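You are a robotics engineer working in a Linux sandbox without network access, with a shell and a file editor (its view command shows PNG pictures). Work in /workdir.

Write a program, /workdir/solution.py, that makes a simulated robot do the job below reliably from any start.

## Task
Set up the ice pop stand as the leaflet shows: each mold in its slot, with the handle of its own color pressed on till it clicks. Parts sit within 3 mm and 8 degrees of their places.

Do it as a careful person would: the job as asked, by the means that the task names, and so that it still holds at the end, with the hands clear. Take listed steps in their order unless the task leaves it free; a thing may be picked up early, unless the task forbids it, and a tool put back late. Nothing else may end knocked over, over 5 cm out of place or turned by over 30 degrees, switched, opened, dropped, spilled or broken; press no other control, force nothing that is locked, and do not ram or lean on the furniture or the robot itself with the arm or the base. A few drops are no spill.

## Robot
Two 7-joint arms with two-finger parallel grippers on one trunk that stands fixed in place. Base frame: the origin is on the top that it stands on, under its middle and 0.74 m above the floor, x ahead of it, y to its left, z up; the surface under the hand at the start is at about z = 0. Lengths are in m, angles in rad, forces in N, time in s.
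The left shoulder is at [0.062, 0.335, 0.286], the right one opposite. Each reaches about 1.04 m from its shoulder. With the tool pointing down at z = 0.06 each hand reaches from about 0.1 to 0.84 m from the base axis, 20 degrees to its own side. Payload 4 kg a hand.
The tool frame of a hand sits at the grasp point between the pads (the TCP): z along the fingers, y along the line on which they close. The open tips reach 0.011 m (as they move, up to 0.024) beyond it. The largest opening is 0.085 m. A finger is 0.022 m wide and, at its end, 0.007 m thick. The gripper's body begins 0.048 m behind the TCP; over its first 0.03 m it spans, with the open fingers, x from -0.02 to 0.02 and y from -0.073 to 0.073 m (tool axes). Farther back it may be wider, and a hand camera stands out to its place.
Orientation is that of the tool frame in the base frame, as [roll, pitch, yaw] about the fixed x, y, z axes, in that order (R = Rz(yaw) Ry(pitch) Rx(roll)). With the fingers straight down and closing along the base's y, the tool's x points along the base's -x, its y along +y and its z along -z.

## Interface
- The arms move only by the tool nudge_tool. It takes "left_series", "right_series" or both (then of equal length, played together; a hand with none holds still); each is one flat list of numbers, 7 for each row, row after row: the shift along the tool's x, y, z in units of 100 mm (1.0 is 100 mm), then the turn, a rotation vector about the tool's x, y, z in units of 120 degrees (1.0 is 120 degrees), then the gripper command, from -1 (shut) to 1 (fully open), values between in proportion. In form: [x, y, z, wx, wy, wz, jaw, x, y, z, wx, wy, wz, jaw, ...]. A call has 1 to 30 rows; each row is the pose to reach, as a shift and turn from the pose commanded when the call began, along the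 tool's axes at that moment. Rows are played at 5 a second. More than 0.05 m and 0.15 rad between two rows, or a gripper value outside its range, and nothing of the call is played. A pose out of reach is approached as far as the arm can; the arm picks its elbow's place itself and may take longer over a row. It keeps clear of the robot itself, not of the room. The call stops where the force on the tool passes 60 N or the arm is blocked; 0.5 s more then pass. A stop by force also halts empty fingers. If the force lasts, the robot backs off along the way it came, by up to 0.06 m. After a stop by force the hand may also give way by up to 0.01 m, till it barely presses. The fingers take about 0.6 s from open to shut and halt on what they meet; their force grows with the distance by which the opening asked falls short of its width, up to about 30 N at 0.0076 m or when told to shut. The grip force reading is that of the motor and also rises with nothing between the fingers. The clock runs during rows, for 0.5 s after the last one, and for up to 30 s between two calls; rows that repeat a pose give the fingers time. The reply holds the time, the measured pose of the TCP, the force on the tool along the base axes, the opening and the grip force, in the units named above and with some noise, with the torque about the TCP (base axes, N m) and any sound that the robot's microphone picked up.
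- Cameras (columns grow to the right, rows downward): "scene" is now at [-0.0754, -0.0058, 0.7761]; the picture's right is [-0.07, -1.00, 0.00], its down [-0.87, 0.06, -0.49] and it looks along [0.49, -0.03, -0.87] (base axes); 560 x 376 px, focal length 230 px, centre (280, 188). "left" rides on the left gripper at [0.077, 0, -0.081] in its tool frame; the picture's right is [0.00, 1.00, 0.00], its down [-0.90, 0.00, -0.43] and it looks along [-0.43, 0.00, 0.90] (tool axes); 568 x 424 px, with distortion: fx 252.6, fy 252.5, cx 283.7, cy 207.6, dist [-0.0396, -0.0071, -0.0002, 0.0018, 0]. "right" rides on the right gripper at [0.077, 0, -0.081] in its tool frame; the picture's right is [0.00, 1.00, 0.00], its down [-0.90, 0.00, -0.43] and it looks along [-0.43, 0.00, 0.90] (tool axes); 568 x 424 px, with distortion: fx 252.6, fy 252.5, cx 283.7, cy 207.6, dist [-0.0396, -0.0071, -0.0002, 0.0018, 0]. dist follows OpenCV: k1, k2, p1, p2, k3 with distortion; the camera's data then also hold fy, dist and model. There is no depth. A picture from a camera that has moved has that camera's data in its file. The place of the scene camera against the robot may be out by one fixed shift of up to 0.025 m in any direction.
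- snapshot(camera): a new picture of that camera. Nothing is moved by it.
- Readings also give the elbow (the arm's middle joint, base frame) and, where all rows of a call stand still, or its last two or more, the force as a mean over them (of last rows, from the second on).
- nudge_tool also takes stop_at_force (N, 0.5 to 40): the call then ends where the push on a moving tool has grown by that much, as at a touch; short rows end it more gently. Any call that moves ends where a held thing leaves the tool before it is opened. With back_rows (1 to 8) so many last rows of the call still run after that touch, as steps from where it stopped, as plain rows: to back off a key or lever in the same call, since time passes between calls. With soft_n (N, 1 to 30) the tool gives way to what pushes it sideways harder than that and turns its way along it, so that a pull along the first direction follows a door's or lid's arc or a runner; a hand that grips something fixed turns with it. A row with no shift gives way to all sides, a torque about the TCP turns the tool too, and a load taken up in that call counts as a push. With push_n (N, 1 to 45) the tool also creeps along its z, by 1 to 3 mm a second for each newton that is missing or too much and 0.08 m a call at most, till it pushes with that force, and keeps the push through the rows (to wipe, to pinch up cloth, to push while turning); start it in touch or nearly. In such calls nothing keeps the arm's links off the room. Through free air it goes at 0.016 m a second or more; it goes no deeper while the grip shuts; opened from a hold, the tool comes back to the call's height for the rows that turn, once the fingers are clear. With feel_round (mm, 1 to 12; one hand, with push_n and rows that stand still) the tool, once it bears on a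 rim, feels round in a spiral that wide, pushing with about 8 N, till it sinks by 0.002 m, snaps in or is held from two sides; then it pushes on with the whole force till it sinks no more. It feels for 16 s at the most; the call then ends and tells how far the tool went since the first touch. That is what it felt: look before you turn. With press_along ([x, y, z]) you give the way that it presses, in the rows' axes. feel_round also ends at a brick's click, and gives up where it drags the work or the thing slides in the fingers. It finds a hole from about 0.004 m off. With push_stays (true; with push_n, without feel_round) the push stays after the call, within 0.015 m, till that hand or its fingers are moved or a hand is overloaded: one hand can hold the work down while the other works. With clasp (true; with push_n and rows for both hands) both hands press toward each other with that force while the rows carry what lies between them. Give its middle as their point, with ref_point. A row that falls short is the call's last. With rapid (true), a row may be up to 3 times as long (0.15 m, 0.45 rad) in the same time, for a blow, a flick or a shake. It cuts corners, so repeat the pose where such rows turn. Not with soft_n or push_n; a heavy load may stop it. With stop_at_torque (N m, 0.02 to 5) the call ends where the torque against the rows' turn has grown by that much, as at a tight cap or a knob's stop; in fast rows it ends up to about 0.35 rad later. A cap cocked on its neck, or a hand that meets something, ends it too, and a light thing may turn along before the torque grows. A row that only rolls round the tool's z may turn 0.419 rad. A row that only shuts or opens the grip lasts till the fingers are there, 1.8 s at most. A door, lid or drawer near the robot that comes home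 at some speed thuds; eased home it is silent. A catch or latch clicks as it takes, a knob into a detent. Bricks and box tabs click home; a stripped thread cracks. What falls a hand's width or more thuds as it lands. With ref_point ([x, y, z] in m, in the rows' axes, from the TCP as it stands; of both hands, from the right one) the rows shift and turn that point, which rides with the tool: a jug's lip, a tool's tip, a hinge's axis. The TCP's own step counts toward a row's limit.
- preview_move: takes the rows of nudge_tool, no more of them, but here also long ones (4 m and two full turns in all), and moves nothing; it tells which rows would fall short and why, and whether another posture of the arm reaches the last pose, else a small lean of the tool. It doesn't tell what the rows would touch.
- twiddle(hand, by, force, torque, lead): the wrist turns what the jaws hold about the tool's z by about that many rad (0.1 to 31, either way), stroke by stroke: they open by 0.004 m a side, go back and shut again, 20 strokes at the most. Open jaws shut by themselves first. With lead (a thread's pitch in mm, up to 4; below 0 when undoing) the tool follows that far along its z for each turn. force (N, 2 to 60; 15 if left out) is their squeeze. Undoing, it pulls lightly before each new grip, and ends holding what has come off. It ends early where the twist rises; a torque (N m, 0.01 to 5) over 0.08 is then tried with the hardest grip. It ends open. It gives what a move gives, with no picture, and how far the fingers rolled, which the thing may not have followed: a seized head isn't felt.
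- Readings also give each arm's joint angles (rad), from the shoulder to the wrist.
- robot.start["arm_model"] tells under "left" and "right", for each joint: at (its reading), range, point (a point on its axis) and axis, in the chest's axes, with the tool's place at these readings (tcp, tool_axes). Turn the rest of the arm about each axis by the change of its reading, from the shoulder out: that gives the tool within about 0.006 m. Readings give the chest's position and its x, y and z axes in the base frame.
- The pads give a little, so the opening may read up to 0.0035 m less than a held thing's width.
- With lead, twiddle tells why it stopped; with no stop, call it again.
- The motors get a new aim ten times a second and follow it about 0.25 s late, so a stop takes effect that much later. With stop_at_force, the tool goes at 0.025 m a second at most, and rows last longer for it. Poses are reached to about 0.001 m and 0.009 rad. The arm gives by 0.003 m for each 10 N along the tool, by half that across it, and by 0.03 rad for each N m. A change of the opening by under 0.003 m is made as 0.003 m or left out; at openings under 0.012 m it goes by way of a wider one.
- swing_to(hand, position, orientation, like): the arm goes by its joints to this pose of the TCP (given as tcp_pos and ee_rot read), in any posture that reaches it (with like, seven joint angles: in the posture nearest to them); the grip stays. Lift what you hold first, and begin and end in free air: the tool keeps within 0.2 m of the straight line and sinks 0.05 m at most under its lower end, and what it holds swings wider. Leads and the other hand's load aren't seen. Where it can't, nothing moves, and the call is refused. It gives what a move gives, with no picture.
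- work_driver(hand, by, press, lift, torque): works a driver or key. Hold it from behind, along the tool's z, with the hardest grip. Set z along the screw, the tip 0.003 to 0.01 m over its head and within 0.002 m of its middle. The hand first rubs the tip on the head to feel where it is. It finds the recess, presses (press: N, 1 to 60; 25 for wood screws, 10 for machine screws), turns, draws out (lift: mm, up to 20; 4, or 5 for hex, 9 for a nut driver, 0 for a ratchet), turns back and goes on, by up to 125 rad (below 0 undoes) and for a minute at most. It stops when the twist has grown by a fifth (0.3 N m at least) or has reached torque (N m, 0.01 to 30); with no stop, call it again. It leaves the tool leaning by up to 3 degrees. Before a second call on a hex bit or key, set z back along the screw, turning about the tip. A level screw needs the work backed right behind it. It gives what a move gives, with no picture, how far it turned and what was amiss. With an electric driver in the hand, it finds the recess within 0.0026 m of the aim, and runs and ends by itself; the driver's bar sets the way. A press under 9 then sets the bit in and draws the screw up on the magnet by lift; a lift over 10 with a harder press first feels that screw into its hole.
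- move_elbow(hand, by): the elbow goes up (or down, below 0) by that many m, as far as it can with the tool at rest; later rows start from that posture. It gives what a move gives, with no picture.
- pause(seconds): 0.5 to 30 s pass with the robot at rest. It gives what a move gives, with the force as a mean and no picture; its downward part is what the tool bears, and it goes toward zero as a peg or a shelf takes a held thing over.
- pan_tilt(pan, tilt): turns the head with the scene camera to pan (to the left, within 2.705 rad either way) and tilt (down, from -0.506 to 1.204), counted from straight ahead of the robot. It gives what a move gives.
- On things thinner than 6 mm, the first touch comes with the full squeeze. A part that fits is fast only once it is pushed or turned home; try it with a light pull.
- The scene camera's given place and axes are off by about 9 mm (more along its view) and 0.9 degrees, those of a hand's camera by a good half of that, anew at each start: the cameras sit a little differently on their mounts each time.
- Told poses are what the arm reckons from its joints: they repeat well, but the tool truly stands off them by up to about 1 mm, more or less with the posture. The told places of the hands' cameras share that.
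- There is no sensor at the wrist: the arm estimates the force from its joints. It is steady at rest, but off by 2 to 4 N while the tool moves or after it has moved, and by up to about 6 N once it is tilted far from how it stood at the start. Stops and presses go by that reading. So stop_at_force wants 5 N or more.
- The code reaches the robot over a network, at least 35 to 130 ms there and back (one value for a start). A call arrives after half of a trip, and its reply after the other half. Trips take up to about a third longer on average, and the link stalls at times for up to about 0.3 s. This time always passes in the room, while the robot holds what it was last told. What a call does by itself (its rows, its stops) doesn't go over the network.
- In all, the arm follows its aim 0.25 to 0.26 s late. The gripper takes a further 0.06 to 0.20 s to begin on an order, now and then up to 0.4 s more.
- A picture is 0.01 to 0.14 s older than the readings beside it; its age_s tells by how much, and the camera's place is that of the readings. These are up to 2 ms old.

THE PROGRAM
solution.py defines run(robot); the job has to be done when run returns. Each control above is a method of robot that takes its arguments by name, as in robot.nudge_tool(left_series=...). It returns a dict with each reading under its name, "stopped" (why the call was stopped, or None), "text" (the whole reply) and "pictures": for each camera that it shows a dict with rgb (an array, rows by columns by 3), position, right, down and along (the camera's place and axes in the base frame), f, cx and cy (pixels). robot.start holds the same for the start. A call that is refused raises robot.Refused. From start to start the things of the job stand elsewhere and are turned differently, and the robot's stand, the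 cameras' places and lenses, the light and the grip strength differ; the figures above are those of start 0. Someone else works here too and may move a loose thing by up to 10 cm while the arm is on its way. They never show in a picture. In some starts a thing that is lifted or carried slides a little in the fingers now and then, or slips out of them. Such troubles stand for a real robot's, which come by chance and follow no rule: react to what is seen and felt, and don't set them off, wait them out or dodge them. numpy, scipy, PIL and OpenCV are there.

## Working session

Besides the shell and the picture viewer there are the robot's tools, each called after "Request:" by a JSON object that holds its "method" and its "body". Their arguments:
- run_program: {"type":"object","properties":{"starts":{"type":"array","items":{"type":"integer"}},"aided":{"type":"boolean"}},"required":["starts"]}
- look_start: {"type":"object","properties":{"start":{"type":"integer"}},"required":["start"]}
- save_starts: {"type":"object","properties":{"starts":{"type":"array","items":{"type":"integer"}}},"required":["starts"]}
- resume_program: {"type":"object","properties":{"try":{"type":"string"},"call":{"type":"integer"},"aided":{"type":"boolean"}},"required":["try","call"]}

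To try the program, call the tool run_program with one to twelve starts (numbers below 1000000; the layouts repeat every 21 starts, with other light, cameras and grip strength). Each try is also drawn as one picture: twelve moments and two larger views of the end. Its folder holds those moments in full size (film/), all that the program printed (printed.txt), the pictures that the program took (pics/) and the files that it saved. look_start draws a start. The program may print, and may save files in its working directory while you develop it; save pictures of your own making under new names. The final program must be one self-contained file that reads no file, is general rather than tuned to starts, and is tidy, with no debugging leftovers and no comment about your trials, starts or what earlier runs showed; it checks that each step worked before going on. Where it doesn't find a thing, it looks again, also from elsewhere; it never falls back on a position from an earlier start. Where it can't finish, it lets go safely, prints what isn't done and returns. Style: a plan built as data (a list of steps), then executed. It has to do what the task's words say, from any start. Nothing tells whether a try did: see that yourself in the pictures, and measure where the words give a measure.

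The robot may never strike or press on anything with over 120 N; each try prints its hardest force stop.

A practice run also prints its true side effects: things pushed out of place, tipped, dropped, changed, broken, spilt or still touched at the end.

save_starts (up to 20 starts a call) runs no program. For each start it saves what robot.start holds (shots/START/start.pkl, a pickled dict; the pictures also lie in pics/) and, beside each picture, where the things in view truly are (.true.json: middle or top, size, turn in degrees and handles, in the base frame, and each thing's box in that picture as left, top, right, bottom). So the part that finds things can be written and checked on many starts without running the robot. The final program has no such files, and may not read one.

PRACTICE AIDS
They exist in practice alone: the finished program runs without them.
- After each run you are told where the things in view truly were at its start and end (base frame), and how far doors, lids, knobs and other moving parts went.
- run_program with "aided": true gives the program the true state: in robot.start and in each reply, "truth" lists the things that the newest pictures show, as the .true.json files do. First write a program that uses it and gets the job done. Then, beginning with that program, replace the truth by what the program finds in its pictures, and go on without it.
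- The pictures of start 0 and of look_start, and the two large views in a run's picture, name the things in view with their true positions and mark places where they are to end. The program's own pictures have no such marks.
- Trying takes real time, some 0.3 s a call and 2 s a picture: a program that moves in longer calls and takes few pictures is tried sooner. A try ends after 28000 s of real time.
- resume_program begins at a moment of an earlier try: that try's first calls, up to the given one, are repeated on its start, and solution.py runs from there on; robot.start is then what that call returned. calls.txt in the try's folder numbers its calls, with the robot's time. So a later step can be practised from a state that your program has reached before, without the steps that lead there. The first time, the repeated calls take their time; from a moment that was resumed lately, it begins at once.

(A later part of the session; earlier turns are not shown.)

Request:
{"method": "run_program", "body": {"starts": [0,3,5,7,8,13,14,15,16,17,18,19], "aided": true}}

```text
start 0: the program ran to its end; ended at 1511 s after 651 calls; force stops 0; side effects: none; picture: runs/016_start0/film.png
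truly, at the start (base frame, m): ice pop mold middle [0.372, 0.31, 0.045], turned -90.0 degrees; ice pop mold middle [0.17, 0.28, 0.041], turned -159.0 degrees; ice pop mold middle [0.338, 0.145, 0.045], turned 111.0 degrees; ice pop mold middle [0.191, 0.126, 0.041], turned 122.0 degrees; ice pop mold middle [0.253, 0.401, 0.041], turned 64.0 degrees; ice pop mold middle [0.338, 0.22, 0.045], turned 134.0 degrees; ice pop handle middle [0.347, -0.471, 0.023], turned -178.0 degrees; ice pop handle middle [0.273, -0.496, 0.019], turned 9.0 degrees; ice pop handle middle [0.303, -0.298, 0.023], turned 114.0 degrees; ice pop handle middle [0.423, -0.49, 0.019], turned 86.0 degrees; ice pop handle middle [0.41, -0.166, 0.019], turned -20.0 degrees; ice pop handle middle [0.203, -0.411, 0.014], turned 108.0 degrees; parts tray middle [0.33, -0.348, 0.018], turned -90.0 degrees; leaflet middle [0.579, -0.034, 0.133], turned -92.0 degrees; ice pop stand middle [0.315, -0.063, 0.024], turned -90.0 degrees; parts tray middle [0.33, 0.222, 0.007], turned -90.0 degrees
truly, at the end (base frame, m): ice pop mold middle [0.346, 0.008, 0.049], turned -90.0 degrees; ice pop mold middle [0.346, -0.064, 0.049], turned -90.0 degrees; ice pop mold middle [0.347, -0.135, 0.049], turned 90.0 degrees; ice pop mold middle [0.284, 0.008, 0.049], turned 90.0 degrees; ice pop mold middle [0.284, -0.064, 0.049], turned 90.0 degrees; ice pop mold middle [0.284, -0.136, 0.049], turned 90.0 degrees; ice pop handle middle [0.347, -0.471, 0.023], turned -178.0 degrees; ice pop handle middle [0.15, 0.009, 0.019], turned 145.0 degrees; ice pop handle middle [0.347, -0.135, 0.086], turned 90.0 degrees; ice pop handle middle [0.423, -0.49, 0.019], turned 86.0 degrees; ice pop handle middle [0.41,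 -0.166, 0.019], turned -20.0 degrees; ice pop handle middle [0.203, -0.411, 0.014], turned 108.0 degrees; parts tray middle [0.33, -0.348, 0.018], turned -90.0 degrees
put the back row's molds in: no longer in place: orange mold
put the back row's molds in: the orange mold does not go in
press the back row's handles on: the yellow handle may have slid in the fingers
press the back row's handles on: the orange mold is not in its seat
press the back row's handles on: no free route for the left arm
press the back row's handles on: no free route for the left arm
press the back row's handles on: no free route for the left arm
press the back row's handles on: no free route for the left arm
press the back row's handles on: nowhere to be seen: orange handle
Not done: press the back row's handles on; press the front row's handles on; check the handles
Not in place: red handle, orange handle, green handle, blue handle, purple handle

start 3: the program ran to its end; ended at 803 s after 475 calls; force stops 0; side effects: none; picture: runs/016_start3/film.png
truly, at the start (base frame, m): ice pop mold middle [0.372, 0.46, 0.045], turned -90.0 degrees; ice pop mold middle [0.169, 0.378, 0.041], turned -94.0 degrees; ice pop mold middle [0.332, 0.281, 0.045], turned 90.0 degrees; ice pop mold middle [0.279, 0.408, 0.045], turned -176.0 degrees; ice pop mold middle [0.165, 0.285, 0.041], turned 176.0 degrees; ice pop mold middle [0.372, 0.372, 0.045], turned -90.0 degrees; ice pop handle middle [0.372, -0.198, 0.055], turned -90.0 degrees; ice pop handle middle [0.257, -0.358, 0.019], turned -60.0 degrees; ice pop handle middle [0.221, -0.199, 0.014], turned 109.0 degrees; ice pop handle middle [0.308, -0.212, 0.023], turned 124.0 degrees; ice pop handle middle [0.351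, -0.135, 0.023], turned 11.0 degrees; ice pop handle middle [0.212, -0.118, 0.019], turned 175.0 degrees; leaflet middle [0.576, 0.07, 0.133], turned -82.0 degrees; parts tray middle [0.33, -0.198, 0.018], turned -90.0 degrees; parts tray middle [0.33, 0.372, 0.007], turned -90.0 degrees; ice pop stand middle [0.315, 0.087, 0.024], turned -90.0 degrees
truly, at the end (base frame, m): ice pop mold middle [0.345, 0.16, 0.049], turned -89.0 degrees; ice pop mold middle [0.346, 0.089, 0.049], turned 91.0 degrees; ice pop mold middle [0.346, 0.016, 0.049], turned 90.0 degrees; ice pop mold middle [0.283, 0.16, 0.049], turned 91.0 degrees; ice pop mold middle [0.285, 0.088, 0.049], turned 90.0 degrees; ice pop mold middle [0.284, 0.016, 0.049], turned -90.0 degrees; ice pop handle middle [0.345, 0.16, 0.086], turned -89.0 degrees; ice pop handle middle [0.346, 0.089, 0.086], turned -89.0 degrees; ice pop handle middle [0.346, 0.016, 0.086], turned 91.0 degrees; ice pop handle middle [0.283, 0.16, 0.086], turned 90.0 degrees; ice pop handle middle [0.285, 0.088, 0.086], turned 90.0 degrees; ice pop handle middle [0.284, 0.016, 0.086], turned 90.0 degrees; parts tray middle [0.33, 0.372, 0.007], turned -90.0 degrees; parts tray middle [0.329, -0.198, 0.018], turned -90.0 degrees; ice pop stand middle [0.315, 0.089, 0.024], turned -90.0 degrees
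press the back row's handles on: the yellow handle may have slid in the fingers
press the back row's handles on: the orange handle slipped out of the hand

start 5: the program ran to its end; ended at 979 s after 536 calls; force stops 0; side effects: none; picture: runs/016_start5/film.png
truly, at the start (base frame, m): ice pop mold middle [0.372, 0.46, 0.045], turned -90.0 degrees; ice pop mold middle [0.347, 0.261, 0.045], turned -81.0 degrees; ice pop mold middle [0.203, 0.464, 0.041], turned 115.0 degrees; ice pop mold middle [0.226, 0.395, 0.041], turned 110.0 degrees; ice pop mold middle [0.307, 0.333, 0.045], turned -2.0 degrees; ice pop handle middle [0.322, -0.189, 0.023], turned 147.0 degrees; ice pop handle middle [0.276, -0.383, 0.019], turned 172.0 degrees; ice pop handle middle [0.113, -0.187, 0.019], turned 19.0 degrees; ice pop handle middle [0.392, -0.211, 0.022], turned 116.0 degrees; ice pop handle middle [0.372, -0.11, 0.055], turned -90.0 degrees; ice pop handle middle [0.224, -0.15, 0.019], turned -72.0 degrees; ice pop stand middle [0.315, 0.087, 0.024], turned -90.0 degrees; leaflet middle [0.576, 0.11, 0.133], turned -87.0 degrees; parts tray middle [0.33, 0.372, 0.007], turned -90.0 degrees; parts tray middle [0.33, -0.198, 0.018], turned -90.0 degrees
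truly, at the end (base frame, m): ice pop mold middle [0.346, 0.159, 0.049], turned -90.0 degrees; ice pop mold middle [0.346, 0.086, 0.049], turned -90.0 degrees; ice pop mold middle [0.346, 0.015, 0.049], turned -90.0 degrees; ice pop mold middle [0.283, 0.158, 0.049], turned -90.0 degrees; ice pop mold middle [0.284, 0.086, 0.049], turned 90.0 degrees; ice pop mold middle [0.283, 0.015, 0.049], turned 90.0 degrees; ice pop handle middle [0.346, 0.159, 0.086], turned 91.0 degrees; ice pop handle middle [0.346, 0.086, 0.086], turned -90.0 degrees; ice pop handle middle [0.346, 0.015, 0.086], turned 90.0 degrees; ice pop handle middle [0.283, 0.158, 0.086], turned 90.0 degrees; ice pop handle middle [0.284, 0.086, 0.086], turned -90.0 degrees; ice pop handle middle [0.283, 0.015, 0.086], turned 90.0 degrees; parts tray middle [0.33, 0.372, 0.007], turned -90.0 degrees; parts tray middle [0.33, -0.198, 0.018], turned -90.0 degrees; ice pop stand middle [0.315, 0.087, 0.024], turned -90.0 degrees; leaflet middle [0.576, 0.11, 0.133], turned -87.0 degrees
put the back row's molds in: no longer in place: orange mold
put the back row's molds in: the red mold slipped out of the hand
put the front row's molds in: the green mold may have slid in the fingers
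press the back row's handles on: the orange handle may have slid in the fingers
press the back row's handles on: no free route for the left arm
press the back row's handles on: no free route for the left arm
press the front row's handles on: the green handle may have slid in the fingers

start 7: the program ran to its end; ended at 1300 s after 667 calls; force stops 0; side effects: none; picture: runs/016_start7/film.png
truly, at the start (base frame, m): ice pop mold middle [0.333, 0.432, 0.045], turned 163.0 degrees; ice pop mold middle [0.165, 0.337, 0.041], turned 155.0 degrees; ice pop mold middle [0.372, 0.284, 0.045], turned -90.0 degrees; ice pop mold middle [0.288, 0.284, 0.045], turned -90.0 degrees; ice pop mold middle [0.288, 0.372, 0.045], turned -90.0 degrees; ice pop mold middle [0.372, 0.372, 0.045], turned -90.0 degrees; ice pop handle middle [0.366, -0.241, 0.022], turned -127.0 degrees; ice pop handle middle [0.239, -0.37, 0.014], turned 112.0 degrees; ice pop handle middle [0.196, -0.137, 0.019], turned -71.0 degrees; ice pop handle middle [0.37, -0.32, 0.023], turned -161.0 degrees; ice pop handle middle [0.36, -0.083, 0.024], turned -167.0 degrees; ice pop handle middle [0.274, -0.135, 0.055], turned -79.0 degrees; leaflet middle [0.577, 0.137, 0.133], turned -94.0 degrees; parts tray middle [0.333, -0.212, 0.018], turned -78.0 degrees; ice pop stand middle [0.315, 0.087, 0.024], turned -90.0 degrees; parts tray middle [0.33, 0.372, 0.007], turned -90.0 degrees
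truly, at the end (base frame, m): ice pop mold middle [0.346, 0.159, 0.049], turned 90.0 degrees; ice pop mold middle [0.346, 0.087, 0.049], turned 90.0 degrees; ice pop mold middle [0.346, 0.016, 0.049], turned -90.0 degrees; ice pop mold middle [0.284, 0.159, 0.049], turned -90.0 degrees; ice pop mold middle [0.284, 0.086, 0.049], turned -90.0 degrees; ice pop mold middle [0.284, 0.015, 0.049], turned -90.0 degrees; ice pop handle middle [0.346, 0.159, 0.086], turned 90.0 degrees; ice pop handle middle [0.346, 0.087, 0.086], turned -90.0 degrees; ice pop handle middle [0.346, 0.016, 0.086], turned 90.0 degrees; ice pop handle middle [0.284, 0.159, 0.086], turned 90.0 degrees; ice pop handle middle [0.284, 0.086, 0.086], turned 90.0 degrees; ice pop handle middle [0.284, 0.015, 0.086], turned -90.0 degrees; parts tray middle [0.33, 0.372, 0.007], turned -90.0 degrees; parts tray middle [0.333, -0.212, 0.018], turned -78.0 degrees; leaflet middle [0.577, 0.137, 0.133], turned -94.0 degrees; ice pop stand middle [0.315, 0.087, 0.024], turned -90.0 degrees
put the back row's molds in: the yellow mold may have slid in the fingers
put the back row's molds in: the orange mold may have slid in the fingers
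put the back row's molds in: the orange mold does not go in
press the back row's handles on: the orange handle may have slid in the fingers
press the back row's handles on: the orange handle is not in its seat
press the front row's handles on: the green handle may have slid in the fingers

start 8: the program ran to its end; ended at 1103 s after 601 calls; force stops 0; side effects: none; picture: runs/016_start8/film.png
truly, at the start (base frame, m): ice pop mold middle [0.367, 0.351, 0.045], turned -90.0 degrees; ice pop mold middle [0.228, 0.45, 0.041], turned -55.0 degrees; ice pop mold middle [0.314, 0.182, 0.045], turned -64.0 degrees; ice pop mold middle [0.13, 0.227, 0.041], turned -133.0 degrees; ice pop mold middle [0.183, 0.347, 0.041], turned -142.0 degrees; ice pop mold middle [0.332, 0.266, 0.045], turned -61.0 degrees; ice pop handle middle [0.312, -0.311, 0.023], turned 5.0 degrees; ice pop handle middle [0.29, -0.383, 0.055], turned -87.0 degrees; ice pop handle middle [0.249, -0.463, 0.019], turned -135.0 degrees; ice pop handle middle [0.396, -0.359, 0.022], turned -100.0 degrees; ice pop handle middle [0.327, -0.21, 0.023], turned 42.0 degrees; ice pop handle middle [0.228, -0.361, 0.014], turned 90.0 degrees; parts tray middle [0.327, -0.293, 0.018], turned -87.0 degrees; leaflet middle [0.58, -0.042, 0.133], turned -91.0 degrees; parts tray middle [0.325, 0.263, 0.007], turned -90.0 degrees; ice pop stand middle [0.315, -0.013, 0.024], turned -90.0 degrees
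truly, at the end (base frame, m): ice pop mold middle [0.346, 0.059, 0.049], turned -90.0 degrees; ice pop mold middle [0.347, -0.012, 0.049], turned -90.0 degrees; ice pop mold middle [0.347, -0.085, 0.049], turned -90.0 degrees; ice pop mold middle [0.283, 0.059, 0.049], turned -90.0 degrees; ice pop mold middle [0.284, -0.013, 0.049], turned 90.0 degrees; ice pop mold middle [0.284, -0.084, 0.049], turned 90.0 degrees; ice pop handle middle [0.346, 0.059, 0.086], turned -90.0 degrees; ice pop handle middle [0.347, -0.012, 0.086], turned -90.0 degrees; ice pop handle middle [0.347, -0.085, 0.086], turned 90.0 degrees; ice pop handle middle [0.283, 0.059, 0.086], turned 90.0 degrees; ice pop handle middle [0.284, -0.013, 0.086], turned 90.0 degrees; ice pop handle middle [0.284, -0.084, 0.086], turned 90.0 degrees; parts tray middle [0.327, -0.293, 0.018], turned -87.0 degrees; parts tray middle [0.325, 0.263, 0.007], turned -90.0 degrees
calibrate the right hand's camera: the views of the stand do not agree
press the back row's handles on: the yellow mold is not in its seat
press the back row's handles on: no longer in place: orange handle
press the front row's handles on: the blue handle has slid in the fingers
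press the front row's handles on: the blue handle has slid in the fingers

start 13: the program ran to its end; ended at 734 s after 443 calls; force stops 0; side effects: none; picture: runs/016_start13/film.png
truly, at the start (base frame, m): ice pop mold middle [0.375, 0.307, 0.045], turned -87.0 degrees; ice pop mold middle [0.193, 0.374, 0.041], turned -38.0 degrees; ice pop mold middle [0.383, 0.131, 0.045], turned -87.0 degrees; ice pop mold middle [0.208, 0.213, 0.041], turned 130.0 degrees; ice pop mold middle [0.134, 0.215, 0.041], turned 110.0 degrees; ice pop mold middle [0.327, 0.214, 0.045], turned 69.0 degrees; ice pop handle middle [0.372, -0.348, 0.055], turned -90.0 degrees; ice pop handle middle [0.178, -0.504, 0.019], turned -1.0 degrees; ice pop handle middle [0.232, -0.373, 0.017], turned 84.0 degrees; ice pop handle middle [0.402, -0.452, 0.023], turned -80.0 degrees; ice pop handle middle [0.391, -0.247, 0.023], turned 78.0 degrees; ice pop handle middle [0.317, -0.403, 0.026], turned 0.0 degrees; leaflet middle [0.574, -0.046, 0.133], turned -95.0 degrees; ice pop stand middle [0.315, -0.063, 0.024], turned -90.0 degrees; parts tray middle [0.337, 0.217, 0.007], turned -87.0 degrees; parts tray middle [0.33, -0.348, 0.018], turned -90.0 degrees
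truly, at the end (base frame, m): ice pop mold middle [0.346, 0.008, 0.049], turned -90.0 degrees; ice pop mold middle [0.347, -0.063, 0.049], turned 90.0 degrees; ice pop mold middle [0.346, -0.136, 0.049], turned -90.0 degrees; ice pop mold middle [0.285, 0.009, 0.049], turned 90.0 degrees; ice pop mold middle [0.284, -0.064, 0.049], turned -90.0 degrees; ice pop mold middle [0.284, -0.135, 0.049], turned -90.0 degrees; ice pop handle middle [0.346, 0.008, 0.086], turned -90.0 degrees; ice pop handle middle [0.347, -0.063, 0.086], turned 90.0 degrees; ice pop handle middle [0.346, -0.136, 0.086], turned -90.0 degrees; ice pop handle middle [0.285, 0.009, 0.086], turned 90.0 degrees; ice pop handle middle [0.284, -0.064, 0.086], turned 90.0 degrees; ice pop handle middle [0.284, -0.135, 0.086], turned -90.0 degrees; parts tray middle [0.33, -0.349, 0.018], turned -90.0 degrees; parts tray middle [0.337, 0.217, 0.007], turned -87.0 degrees
put the back row's molds in: the orange mold does not go in

start 14: the program ran to its end; ended at 1923 s after 979 calls; force stops 0; side effects: none; picture: runs/016_start14/film.png
truly, at the start (base frame, m): ice pop mold middle [0.383, 0.274, 0.045], turned -93.0 degrees; ice pop mold middle [0.19, 0.163, 0.041], turned 108.0 degrees; ice pop mold middle [0.331, 0.195, 0.045], turned -166.0 degrees; ice pop mold middle [0.265, 0.124, 0.045], turned -99.0 degrees; ice pop mold middle [0.122, 0.259, 0.041], turned -61.0 degrees; ice pop mold middle [0.328, 0.087, 0.045], turned 83.0 degrees; ice pop handle middle [0.351, -0.378, 0.023], turned -87.0 degrees; ice pop handle middle [0.261, -0.462, 0.027], turned 177.0 degrees; ice pop handle middle [0.257, -0.56, 0.019], turned -25.0 degrees; ice pop handle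 middle [0.392, -0.446, 0.023], turned -134.0 degrees; ice pop handle middle [0.351, -0.293, 0.023], turned -67.0 degrees; ice pop handle middle [0.225, -0.394, 0.017], turned 76.0 degrees; leaflet middle [0.575, -0.138, 0.133], turned -90.0 degrees; parts tray middle [0.333, -0.394, 0.018], turned -88.0 degrees; ice pop stand middle [0.315, -0.113, 0.024], turned -90.0 degrees; parts tray middle [0.336, 0.189, 0.007], turned -93.0 degrees
truly, at the end (base frame, m): ice pop mold middle [0.347, -0.041, 0.049], turned -90.0 degrees; ice pop mold middle [0.347, -0.113, 0.049], turned 90.0 degrees; ice pop mold middle [0.347, -0.185, 0.049], turned -90.0 degrees; ice pop mold middle [0.285, -0.042, 0.049], turned -90.0 degrees; ice pop mold middle [0.286, -0.114, 0.049], turned 90.0 degrees; ice pop mold middle [0.285, -0.185, 0.049], turned 90.0 degrees; ice pop handle middle [0.347, -0.041, 0.086], turned 90.0 degrees; ice pop handle middle [0.347, -0.113, 0.086], turned 90.0 degrees; ice pop handle middle [0.347, -0.185, 0.086], turned -90.0 degrees; ice pop handle middle [0.285, -0.042, 0.086], turned 90.0 degrees; ice pop handle middle [0.286, -0.114, 0.086], turned 90.0 degrees; ice pop handle middle [0.285, -0.185, 0.086], turned -90.0 degrees; parts tray middle [0.333, -0.394, 0.018], turned -88.0 degrees
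put the back row's molds in: the orange mold may have slid in the fingers
check the molds: the red mold is not in its seat
press the back row's handles on: the yellow handle may have slid in the fingers
press the back row's handles on: the orange handle may have slid in the fingers
press the back row's handles on: the orange mold is not in its seat
press the back row's handles on: no free route for the left arm
press the back row's handles on: the orange mold is not in its seat
press the back row's handles on: no longer in place: orange handle
press the back row's handles on: no longer in place: orange handle
press the back row's handles on: the orange mold is not in its seat
press the back row's handles on: the orange handle may have slid in the fingers
press the back row's handles on: the orange handle may have slid in the fingers
press the back row's handles on: the orange mold is not in its seat
press the back row's handles on: the orange handle slipped out of the hand
press the back row's handles on: no longer in place: orange handle
press the back row's handles on: the orange handle cannot be made out in the hand
press the back row's handles on: no longer in place: orange handle
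press the back row's handles on: the orange handle may have slid in the fingers
press the back row's handles on: the orange handle may have slid in the fingers

start 15: the program ran to its end; ended at 871 s after 520 calls; force stops 0; side effects: none; picture: runs/016_start15/film.png
truly, at the start (base frame, m): ice pop mold middle [0.372, 0.26, 0.045], turned -90.0 degrees; ice pop mold middle [0.23, 0.304, 0.041], turned 100.0 degrees; ice pop mold middle [0.372, 0.084, 0.045], turned -90.0 degrees; ice pop mold middle [0.288, 0.084, 0.045], turned -90.0 degrees; ice pop mold middle [0.229, 0.194, 0.041], turned 92.0 degrees; ice pop mold middle [0.372, 0.172, 0.045], turned -90.0 degrees; ice pop handle middle [0.457, -0.383, 0.029], turned -126.0 degrees; ice pop handle middle [0.315, -0.471, 0.023], turned 49.0 degrees; ice pop handle middle [0.385, -0.514, 0.023], turned 164.0 degrees; ice pop handle middle [0.414, -0.331, 0.024], turned 87.0 degrees; ice pop handle middle [0.286, -0.333, 0.022], turned -67.0 degrees; parts tray middle [0.336, -0.394, 0.018], turned -92.0 degrees; leaflet middle [0.582, -0.148, 0.133], turned -88.0 degrees; ice pop stand middle [0.315, -0.113, 0.024], turned -90.0 degrees; parts tray middle [0.33, 0.172, 0.007], turned -90.0 degrees
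truly, at the end (base frame, m): ice pop mold middle [0.346, -0.04, 0.049], turned -90.0 degrees; ice pop mold middle [0.347, -0.113, 0.049], turned 90.0 degrees; ice pop mold middle [0.346, -0.185, 0.049], turned -90.0 degrees; ice pop mold middle [0.284, -0.041, 0.049], turned -90.0 degrees; ice pop mold middle [0.285, -0.113, 0.049], turned 90.0 degrees; ice pop mold middle [0.284, -0.185, 0.049], turned -90.0 degrees; ice pop handle middle [0.346, -0.04, 0.086], turned 90.0 degrees; ice pop handle middle [0.347, -0.113, 0.086], turned -90.0 degrees; ice pop handle middle [0.346, -0.185, 0.086], turned -90.0 degrees; ice pop handle middle [0.284, -0.041, 0.086], turned 91.0 degrees; ice pop handle middle [0.285, -0.113, 0.086], turned 91.0 degrees; ice pop handle middle [0.284, -0.185, 0.086], turned 90.0 degrees; parts tray middle [0.337, -0.392, 0.018], turned -92.0 degrees
check the molds: the blue mold is not in its seat
press the back row's handles on: the red handle may have slid in the fingers
press the front row's handles on: the blue handle did not click

start 16: the program ran to its end; ended at 1268 s after 673 calls; force stops 0; side effects: none; picture: runs/016_start16/film.png
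truly, at the start (base frame, m): ice pop mold middle [0.372, 0.26, 0.045], turned -90.0 degrees; ice pop mold middle [0.146, 0.279, 0.041], turned 166.0 degrees; ice pop mold middle [0.34, 0.099, 0.045], turned 57.0 degrees; ice pop mold middle [0.21, 0.08, 0.041], turned -102.0 degrees; ice pop mold middle [0.181, 0.171, 0.041], turned -145.0 degrees; ice pop mold middle [0.372, 0.172, 0.045], turned -90.0 degrees; ice pop handle middle [0.394, -0.377, 0.022], turned -102.0 degrees; ice pop handle middle [0.283, -0.457, 0.023], turned -43.0 degrees; ice pop handle middle [0.288, -0.398, 0.055], turned -90.0 degrees; ice pop handle middle [0.349, -0.49, 0.022], turned -33.0 degrees; ice pop handle middle [0.296, -0.281, 0.022], turned -168.0 degrees; ice pop handle middle [0.219, -0.388, 0.014], turned 72.0 degrees; leaflet middle [0.581, -0.115, 0.133], turned -88.0 degrees; parts tray middle [0.33, -0.398, 0.018], turned -90.0 degrees; ice pop stand middle [0.315, -0.113, 0.024], turned -90.0 degrees; parts tray middle [0.33, 0.172, 0.007], turned -90.0 degrees
truly, at the end (base frame, m): ice pop mold middle [0.346, -0.041, 0.049], turned -90.0 degrees; ice pop mold middle [0.346, -0.114, 0.049], turned -90.0 degrees; ice pop mold middle [0.346, -0.185, 0.049], turned 90.0 degrees; ice pop mold middle [0.283, -0.042, 0.049], turned -90.0 degrees; ice pop mold middle [0.284, -0.114, 0.049], turned 90.0 degrees; ice pop mold middle [0.284, -0.185, 0.049], turned 90.0 degrees; ice pop handle middle [0.346, -0.041, 0.086], turned 90.0 degrees; ice pop handle middle [0.346, -0.114, 0.086], turned -90.0 degrees; ice pop handle middle [0.346, -0.185, 0.086], turned -90.0 degrees; ice pop handle middle [0.283, -0.042, 0.086], turned 90.0 degrees; ice pop handle middle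 [0.284, -0.114, 0.086], turned 90.0 degrees; ice pop handle middle [0.284, -0.185, 0.086], turned 90.0 degrees; parts tray middle [0.329, -0.398, 0.018], turned -90.0 degrees
put the back row's molds in: the orange mold does not go in
check the molds: the orange mold is not in its seat
check the molds: the fingers did not get hold of the orange mold
check the molds: no longer in place: orange mold
check the molds: the orange mold may have slid in the fingers
check the molds: the orange mold is not in its seat
check the molds: the orange mold is not in its seat
check the molds: the fingers did not get hold of the orange mold
press the front row's handles on: the purple handle has slid in the fingers
press the front row's handles on: the purple mold is not in its seat

start 17: the program ran to its end; ended at 803 s after 471 calls; force stops 0; side effects: none; picture: runs/016_start17/film.png
truly, at the start (base frame, m): ice pop mold middle [0.372, 0.26, 0.045], turned -90.0 degrees; ice pop mold middle [0.13, 0.266, 0.041], turned -2.0 degrees; ice pop mold middle [0.372, 0.084, 0.045], turned -90.0 degrees; ice pop mold middle [0.288, 0.084, 0.045], turned -90.0 degrees; ice pop mold middle [0.19, 0.149, 0.041], turned -128.0 degrees; ice pop mold middle [0.348, 0.197, 0.045], turned -94.0 degrees; ice pop handle middle [0.381, -0.389, 0.022], turned 120.0 degrees; ice pop handle middle [0.315, -0.46, 0.023], turned 122.0 degrees; ice pop handle middle [0.274, -0.401, 0.023], turned -76.0 degrees; ice pop handle middle [0.405, -0.511, 0.021], turned -66.0 degrees; ice pop handle middle [0.358, -0.292, 0.023], turned 169.0 degrees; ice pop handle middle [0.291, -0.325, 0.055], turned -89.0 degrees; parts tray middle [0.335, -0.412, 0.018], turned -89.0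 degrees; leaflet middle [0.578, -0.139, 0.133], turned -83.0 degrees; ice pop stand middle [0.315, -0.113, 0.024], turned -90.0 degrees; parts tray middle [0.33, 0.172, 0.007], turned -90.0 degrees
truly, at the end (base frame, m): ice pop mold middle [0.346, -0.041, 0.049], turned -90.0 degrees; ice pop mold middle [0.345, -0.113, 0.049], turned 90.0 degrees; ice pop mold middle [0.346, -0.185, 0.049], turned -90.0 degrees; ice pop mold middle [0.284, -0.042, 0.049], turned -90.0 degrees; ice pop mold middle [0.284, -0.114, 0.049], turned -90.0 degrees; ice pop mold middle [0.284, -0.185, 0.049], turned -90.0 degrees; ice pop handle middle [0.346, -0.041, 0.086], turned -90.0 degrees; ice pop handle middle [0.345, -0.113, 0.086], turned -90.0 degrees; ice pop handle middle [0.346, -0.185, 0.086], turned 90.0 degrees; ice pop handle middle [0.284, -0.042, 0.086], turned 90.0 degrees; ice pop handle middle [0.284, -0.114, 0.086], turned 90.0 degrees; ice pop handle middle [0.284, -0.185, 0.086], turned -90.0 degrees; parts tray middle [0.335, -0.413, 0.018], turned -89.0 degrees
press the back row's handles on: the red handle has slid in the fingers
press the front row's handles on: no free route for the left arm

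start 18: the program ran to its end; ended at 941 s after 519 calls; force stops 0; side effects: none; picture: runs/016_start18/film.png
truly, at the start (base frame, m): ice pop mold middle [0.372, 0.41, 0.045], turned -90.0 degrees; ice pop mold middle [0.224, 0.404, 0.041], turned -119.0 degrees; ice pop mold middle [0.344, 0.25, 0.045], turned 80.0 degrees; ice pop mold middle [0.201, 0.296, 0.041], turned -60.0 degrees; ice pop mold middle [0.288, 0.322, 0.045], turned -90.0 degrees; ice pop mold middle [0.372, 0.322, 0.045], turned -90.0 degrees; ice pop handle middle [0.396, -0.286, 0.022], turned 73.0 degrees; ice pop handle middle [0.166, -0.156, 0.019], turned 118.0 degrees; ice pop handle middle [0.18, -0.404, 0.019], turned -48.0 degrees; ice pop handle middle [0.384, -0.361, 0.022], turned -24.0 degrees; ice pop handle middle [0.392, -0.187, 0.023], turned -91.0 degrees; ice pop handle middle [0.288, -0.16, 0.055], turned -90.0 degrees; parts tray middle [0.33, -0.248, 0.018], turned -90.0 degrees; parts tray middle [0.33, 0.322, 0.007], turned -90.0 degrees; leaflet middle [0.578, 0.027, 0.133], turned -92.0 degrees; ice pop stand middle [0.315, 0.037, 0.024], turned -90.0 degrees
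truly, at the end (base frame, m): ice pop mold middle [0.347, 0.109, 0.049], turned -90.0 degrees; ice pop mold middle [0.347, 0.036, 0.049], turned -90.0 degrees; ice pop mold middle [0.347, -0.035, 0.049], turned 90.0 degrees; ice pop mold middle [0.284, 0.109, 0.049], turned -90.0 degrees; ice pop mold middle [0.284, 0.037, 0.049], turned -90.0 degrees; ice pop mold middle [0.284, -0.035, 0.049], turned -90.0 degrees; ice pop handle middle [0.347, 0.109, 0.086], turned 90.0 degrees; ice pop handle middle [0.347, 0.036, 0.086], turned -90.0 degrees; ice pop handle middle [0.347, -0.035, 0.086], turned 90.0 degrees; ice pop handle middle [0.284, 0.109, 0.086], turned 90.0 degrees; ice pop handle middle [0.284, 0.037, 0.086], turned 90.0 degrees; ice pop handle middle [0.284, -0.035, 0.086], turned -91.0 degrees; parts tray middle [0.33, 0.322, 0.007], turned -90.0 degrees; parts tray middle [0.33, -0.248, 0.018], turned -90.0 degrees
put the front row's molds in: the blue mold may have slid in the fingers
press the back row's handles on: the yellow mold is not in its seat

start 19: the program ran to its end; ended at 807 s after 484 calls; force stops 0; side effects: none; picture: runs/016_start19/film.png
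truly, at the start (base frame, m): ice pop mold middle [0.372, 0.36, 0.045], turned -90.0 degrees; ice pop mold middle [0.192, 0.258, 0.041], turned 149.0 degrees; ice pop mold middle [0.372, 0.184, 0.045], turned -90.0 degrees; ice pop mold middle [0.288, 0.184, 0.045], turned -90.0 degrees; ice pop mold middle [0.195, 0.393, 0.041], turned -77.0 degrees; ice pop mold middle [0.339, 0.269, 0.045], turned 94.0 degrees; ice pop handle middle [0.349, -0.336, 0.023], turned -151.0 degrees; ice pop handle middle [0.251, -0.468, 0.019], turned -47.0 degrees; ice pop handle middle [0.176, -0.383, 0.019], turned -110.0 degrees; ice pop handle middle [0.364, -0.456, 0.019], turned -21.0 degrees; ice pop handle middle [0.383, -0.201, 0.023], turned -105.0 degrees; ice pop handle middle [0.252, -0.353, 0.023], turned 81.0 degrees; ice pop stand middle [0.315, -0.013, 0.024], turned -90.0 degrees; leaflet middle [0.581, -0.021, 0.133], turned -86.0 degrees; parts tray middle [0.312, -0.303, 0.018], turned -90.0 degrees; parts tray middle [0.33, 0.272, 0.007], turned -90.0 degrees
truly, at the end (base frame, m): ice pop mold middle [0.346, 0.059, 0.049], turned -89.0 degrees; ice pop mold middle [0.346, -0.014, 0.049], turned 90.0 degrees; ice pop mold middle [0.347, -0.085, 0.049], turned -90.0 degrees; ice pop mold middle [0.284, 0.059, 0.049], turned -89.0 degrees; ice pop mold middle [0.284, -0.013, 0.049], turned -91.0 degrees; ice pop mold middle [0.284, -0.086, 0.049], turned 90.0 degrees; ice pop handle middle [0.346, 0.059, 0.086], turned 91.0 degrees; ice pop handle middle [0.346, -0.014, 0.086], turned 91.0 degrees; ice pop handle middle [0.347, -0.085, 0.086], turned 90.0 degrees; ice pop handle middle [0.284, 0.059, 0.086], turned 91.0 degrees; ice pop handle middle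 [0.284, -0.013, 0.086], turned 88.0 degrees; ice pop handle middle [0.284, -0.086, 0.086], turned 91.0 degrees; parts tray middle [0.312, -0.304, 0.018], turned -90.0 degrees; parts tray middle [0.33, 0.272, 0.007], turned -90.0 degrees
press the front row's handles on: the blue handle did not click
```

```bash
cd /workdir && ls && wc -l src/*.py && ls runs | tail -30
```

```text
__pycache__
build.sh
cal0.py
core.py
data.py
dev.py
devtail.py
e1.py
ed.py
exp_gentle.py
fix0.pkl
geo2.py
handgeo.py
kin_check.py
lib0.py
mkdev.sh
off.py
pics
px.pkl
replay.py
runs
shape0.py
sheet.py
shots
solution.py
src
src_v1
src_v2
src_v3
start0
t1.py
t10.py
t11.py
t12.py
t13.py
t2.py
t20.py
t21.py
t22.py
t23.py
t24.py
t25.py
t26.py
t27.py
t28.py
t29.py
t3.py
t4.py
t5.py
t6.py
t7.py
t8.py
t9.py
truths.pkl
v
vis0.py
   12 src/_head.py
   91 src/a_math.py
  103 src/b_shapes.py
   65 src/c_kin.py
  255 src/d_arm.py
  166 src/e_view.py
   58 src/f_stand.py
   79 src/g_fixtures.py
   30 src/h_colour.py
   54 src/h_kinds.py
  169 src/i_parts.py
   78 src/j_bench.py
   72 src/k_crew.py
  202 src/l_planner.py
  454 src/m_job.py
 1888 total
011_start14
011_start3
011_start4
012_start1
013_start3
014_start1
015_start0
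015_start10
015_start11
015_start12
015_start13
015_start2
015_start3
015_start5
015_start6
015_start7
015_start8
015_start9
016_start0
016_start13
016_start14
016_start15
016_start16
016_start17
016_start18
016_start19
016_start3
016_start5
016_start7
016_start8
```

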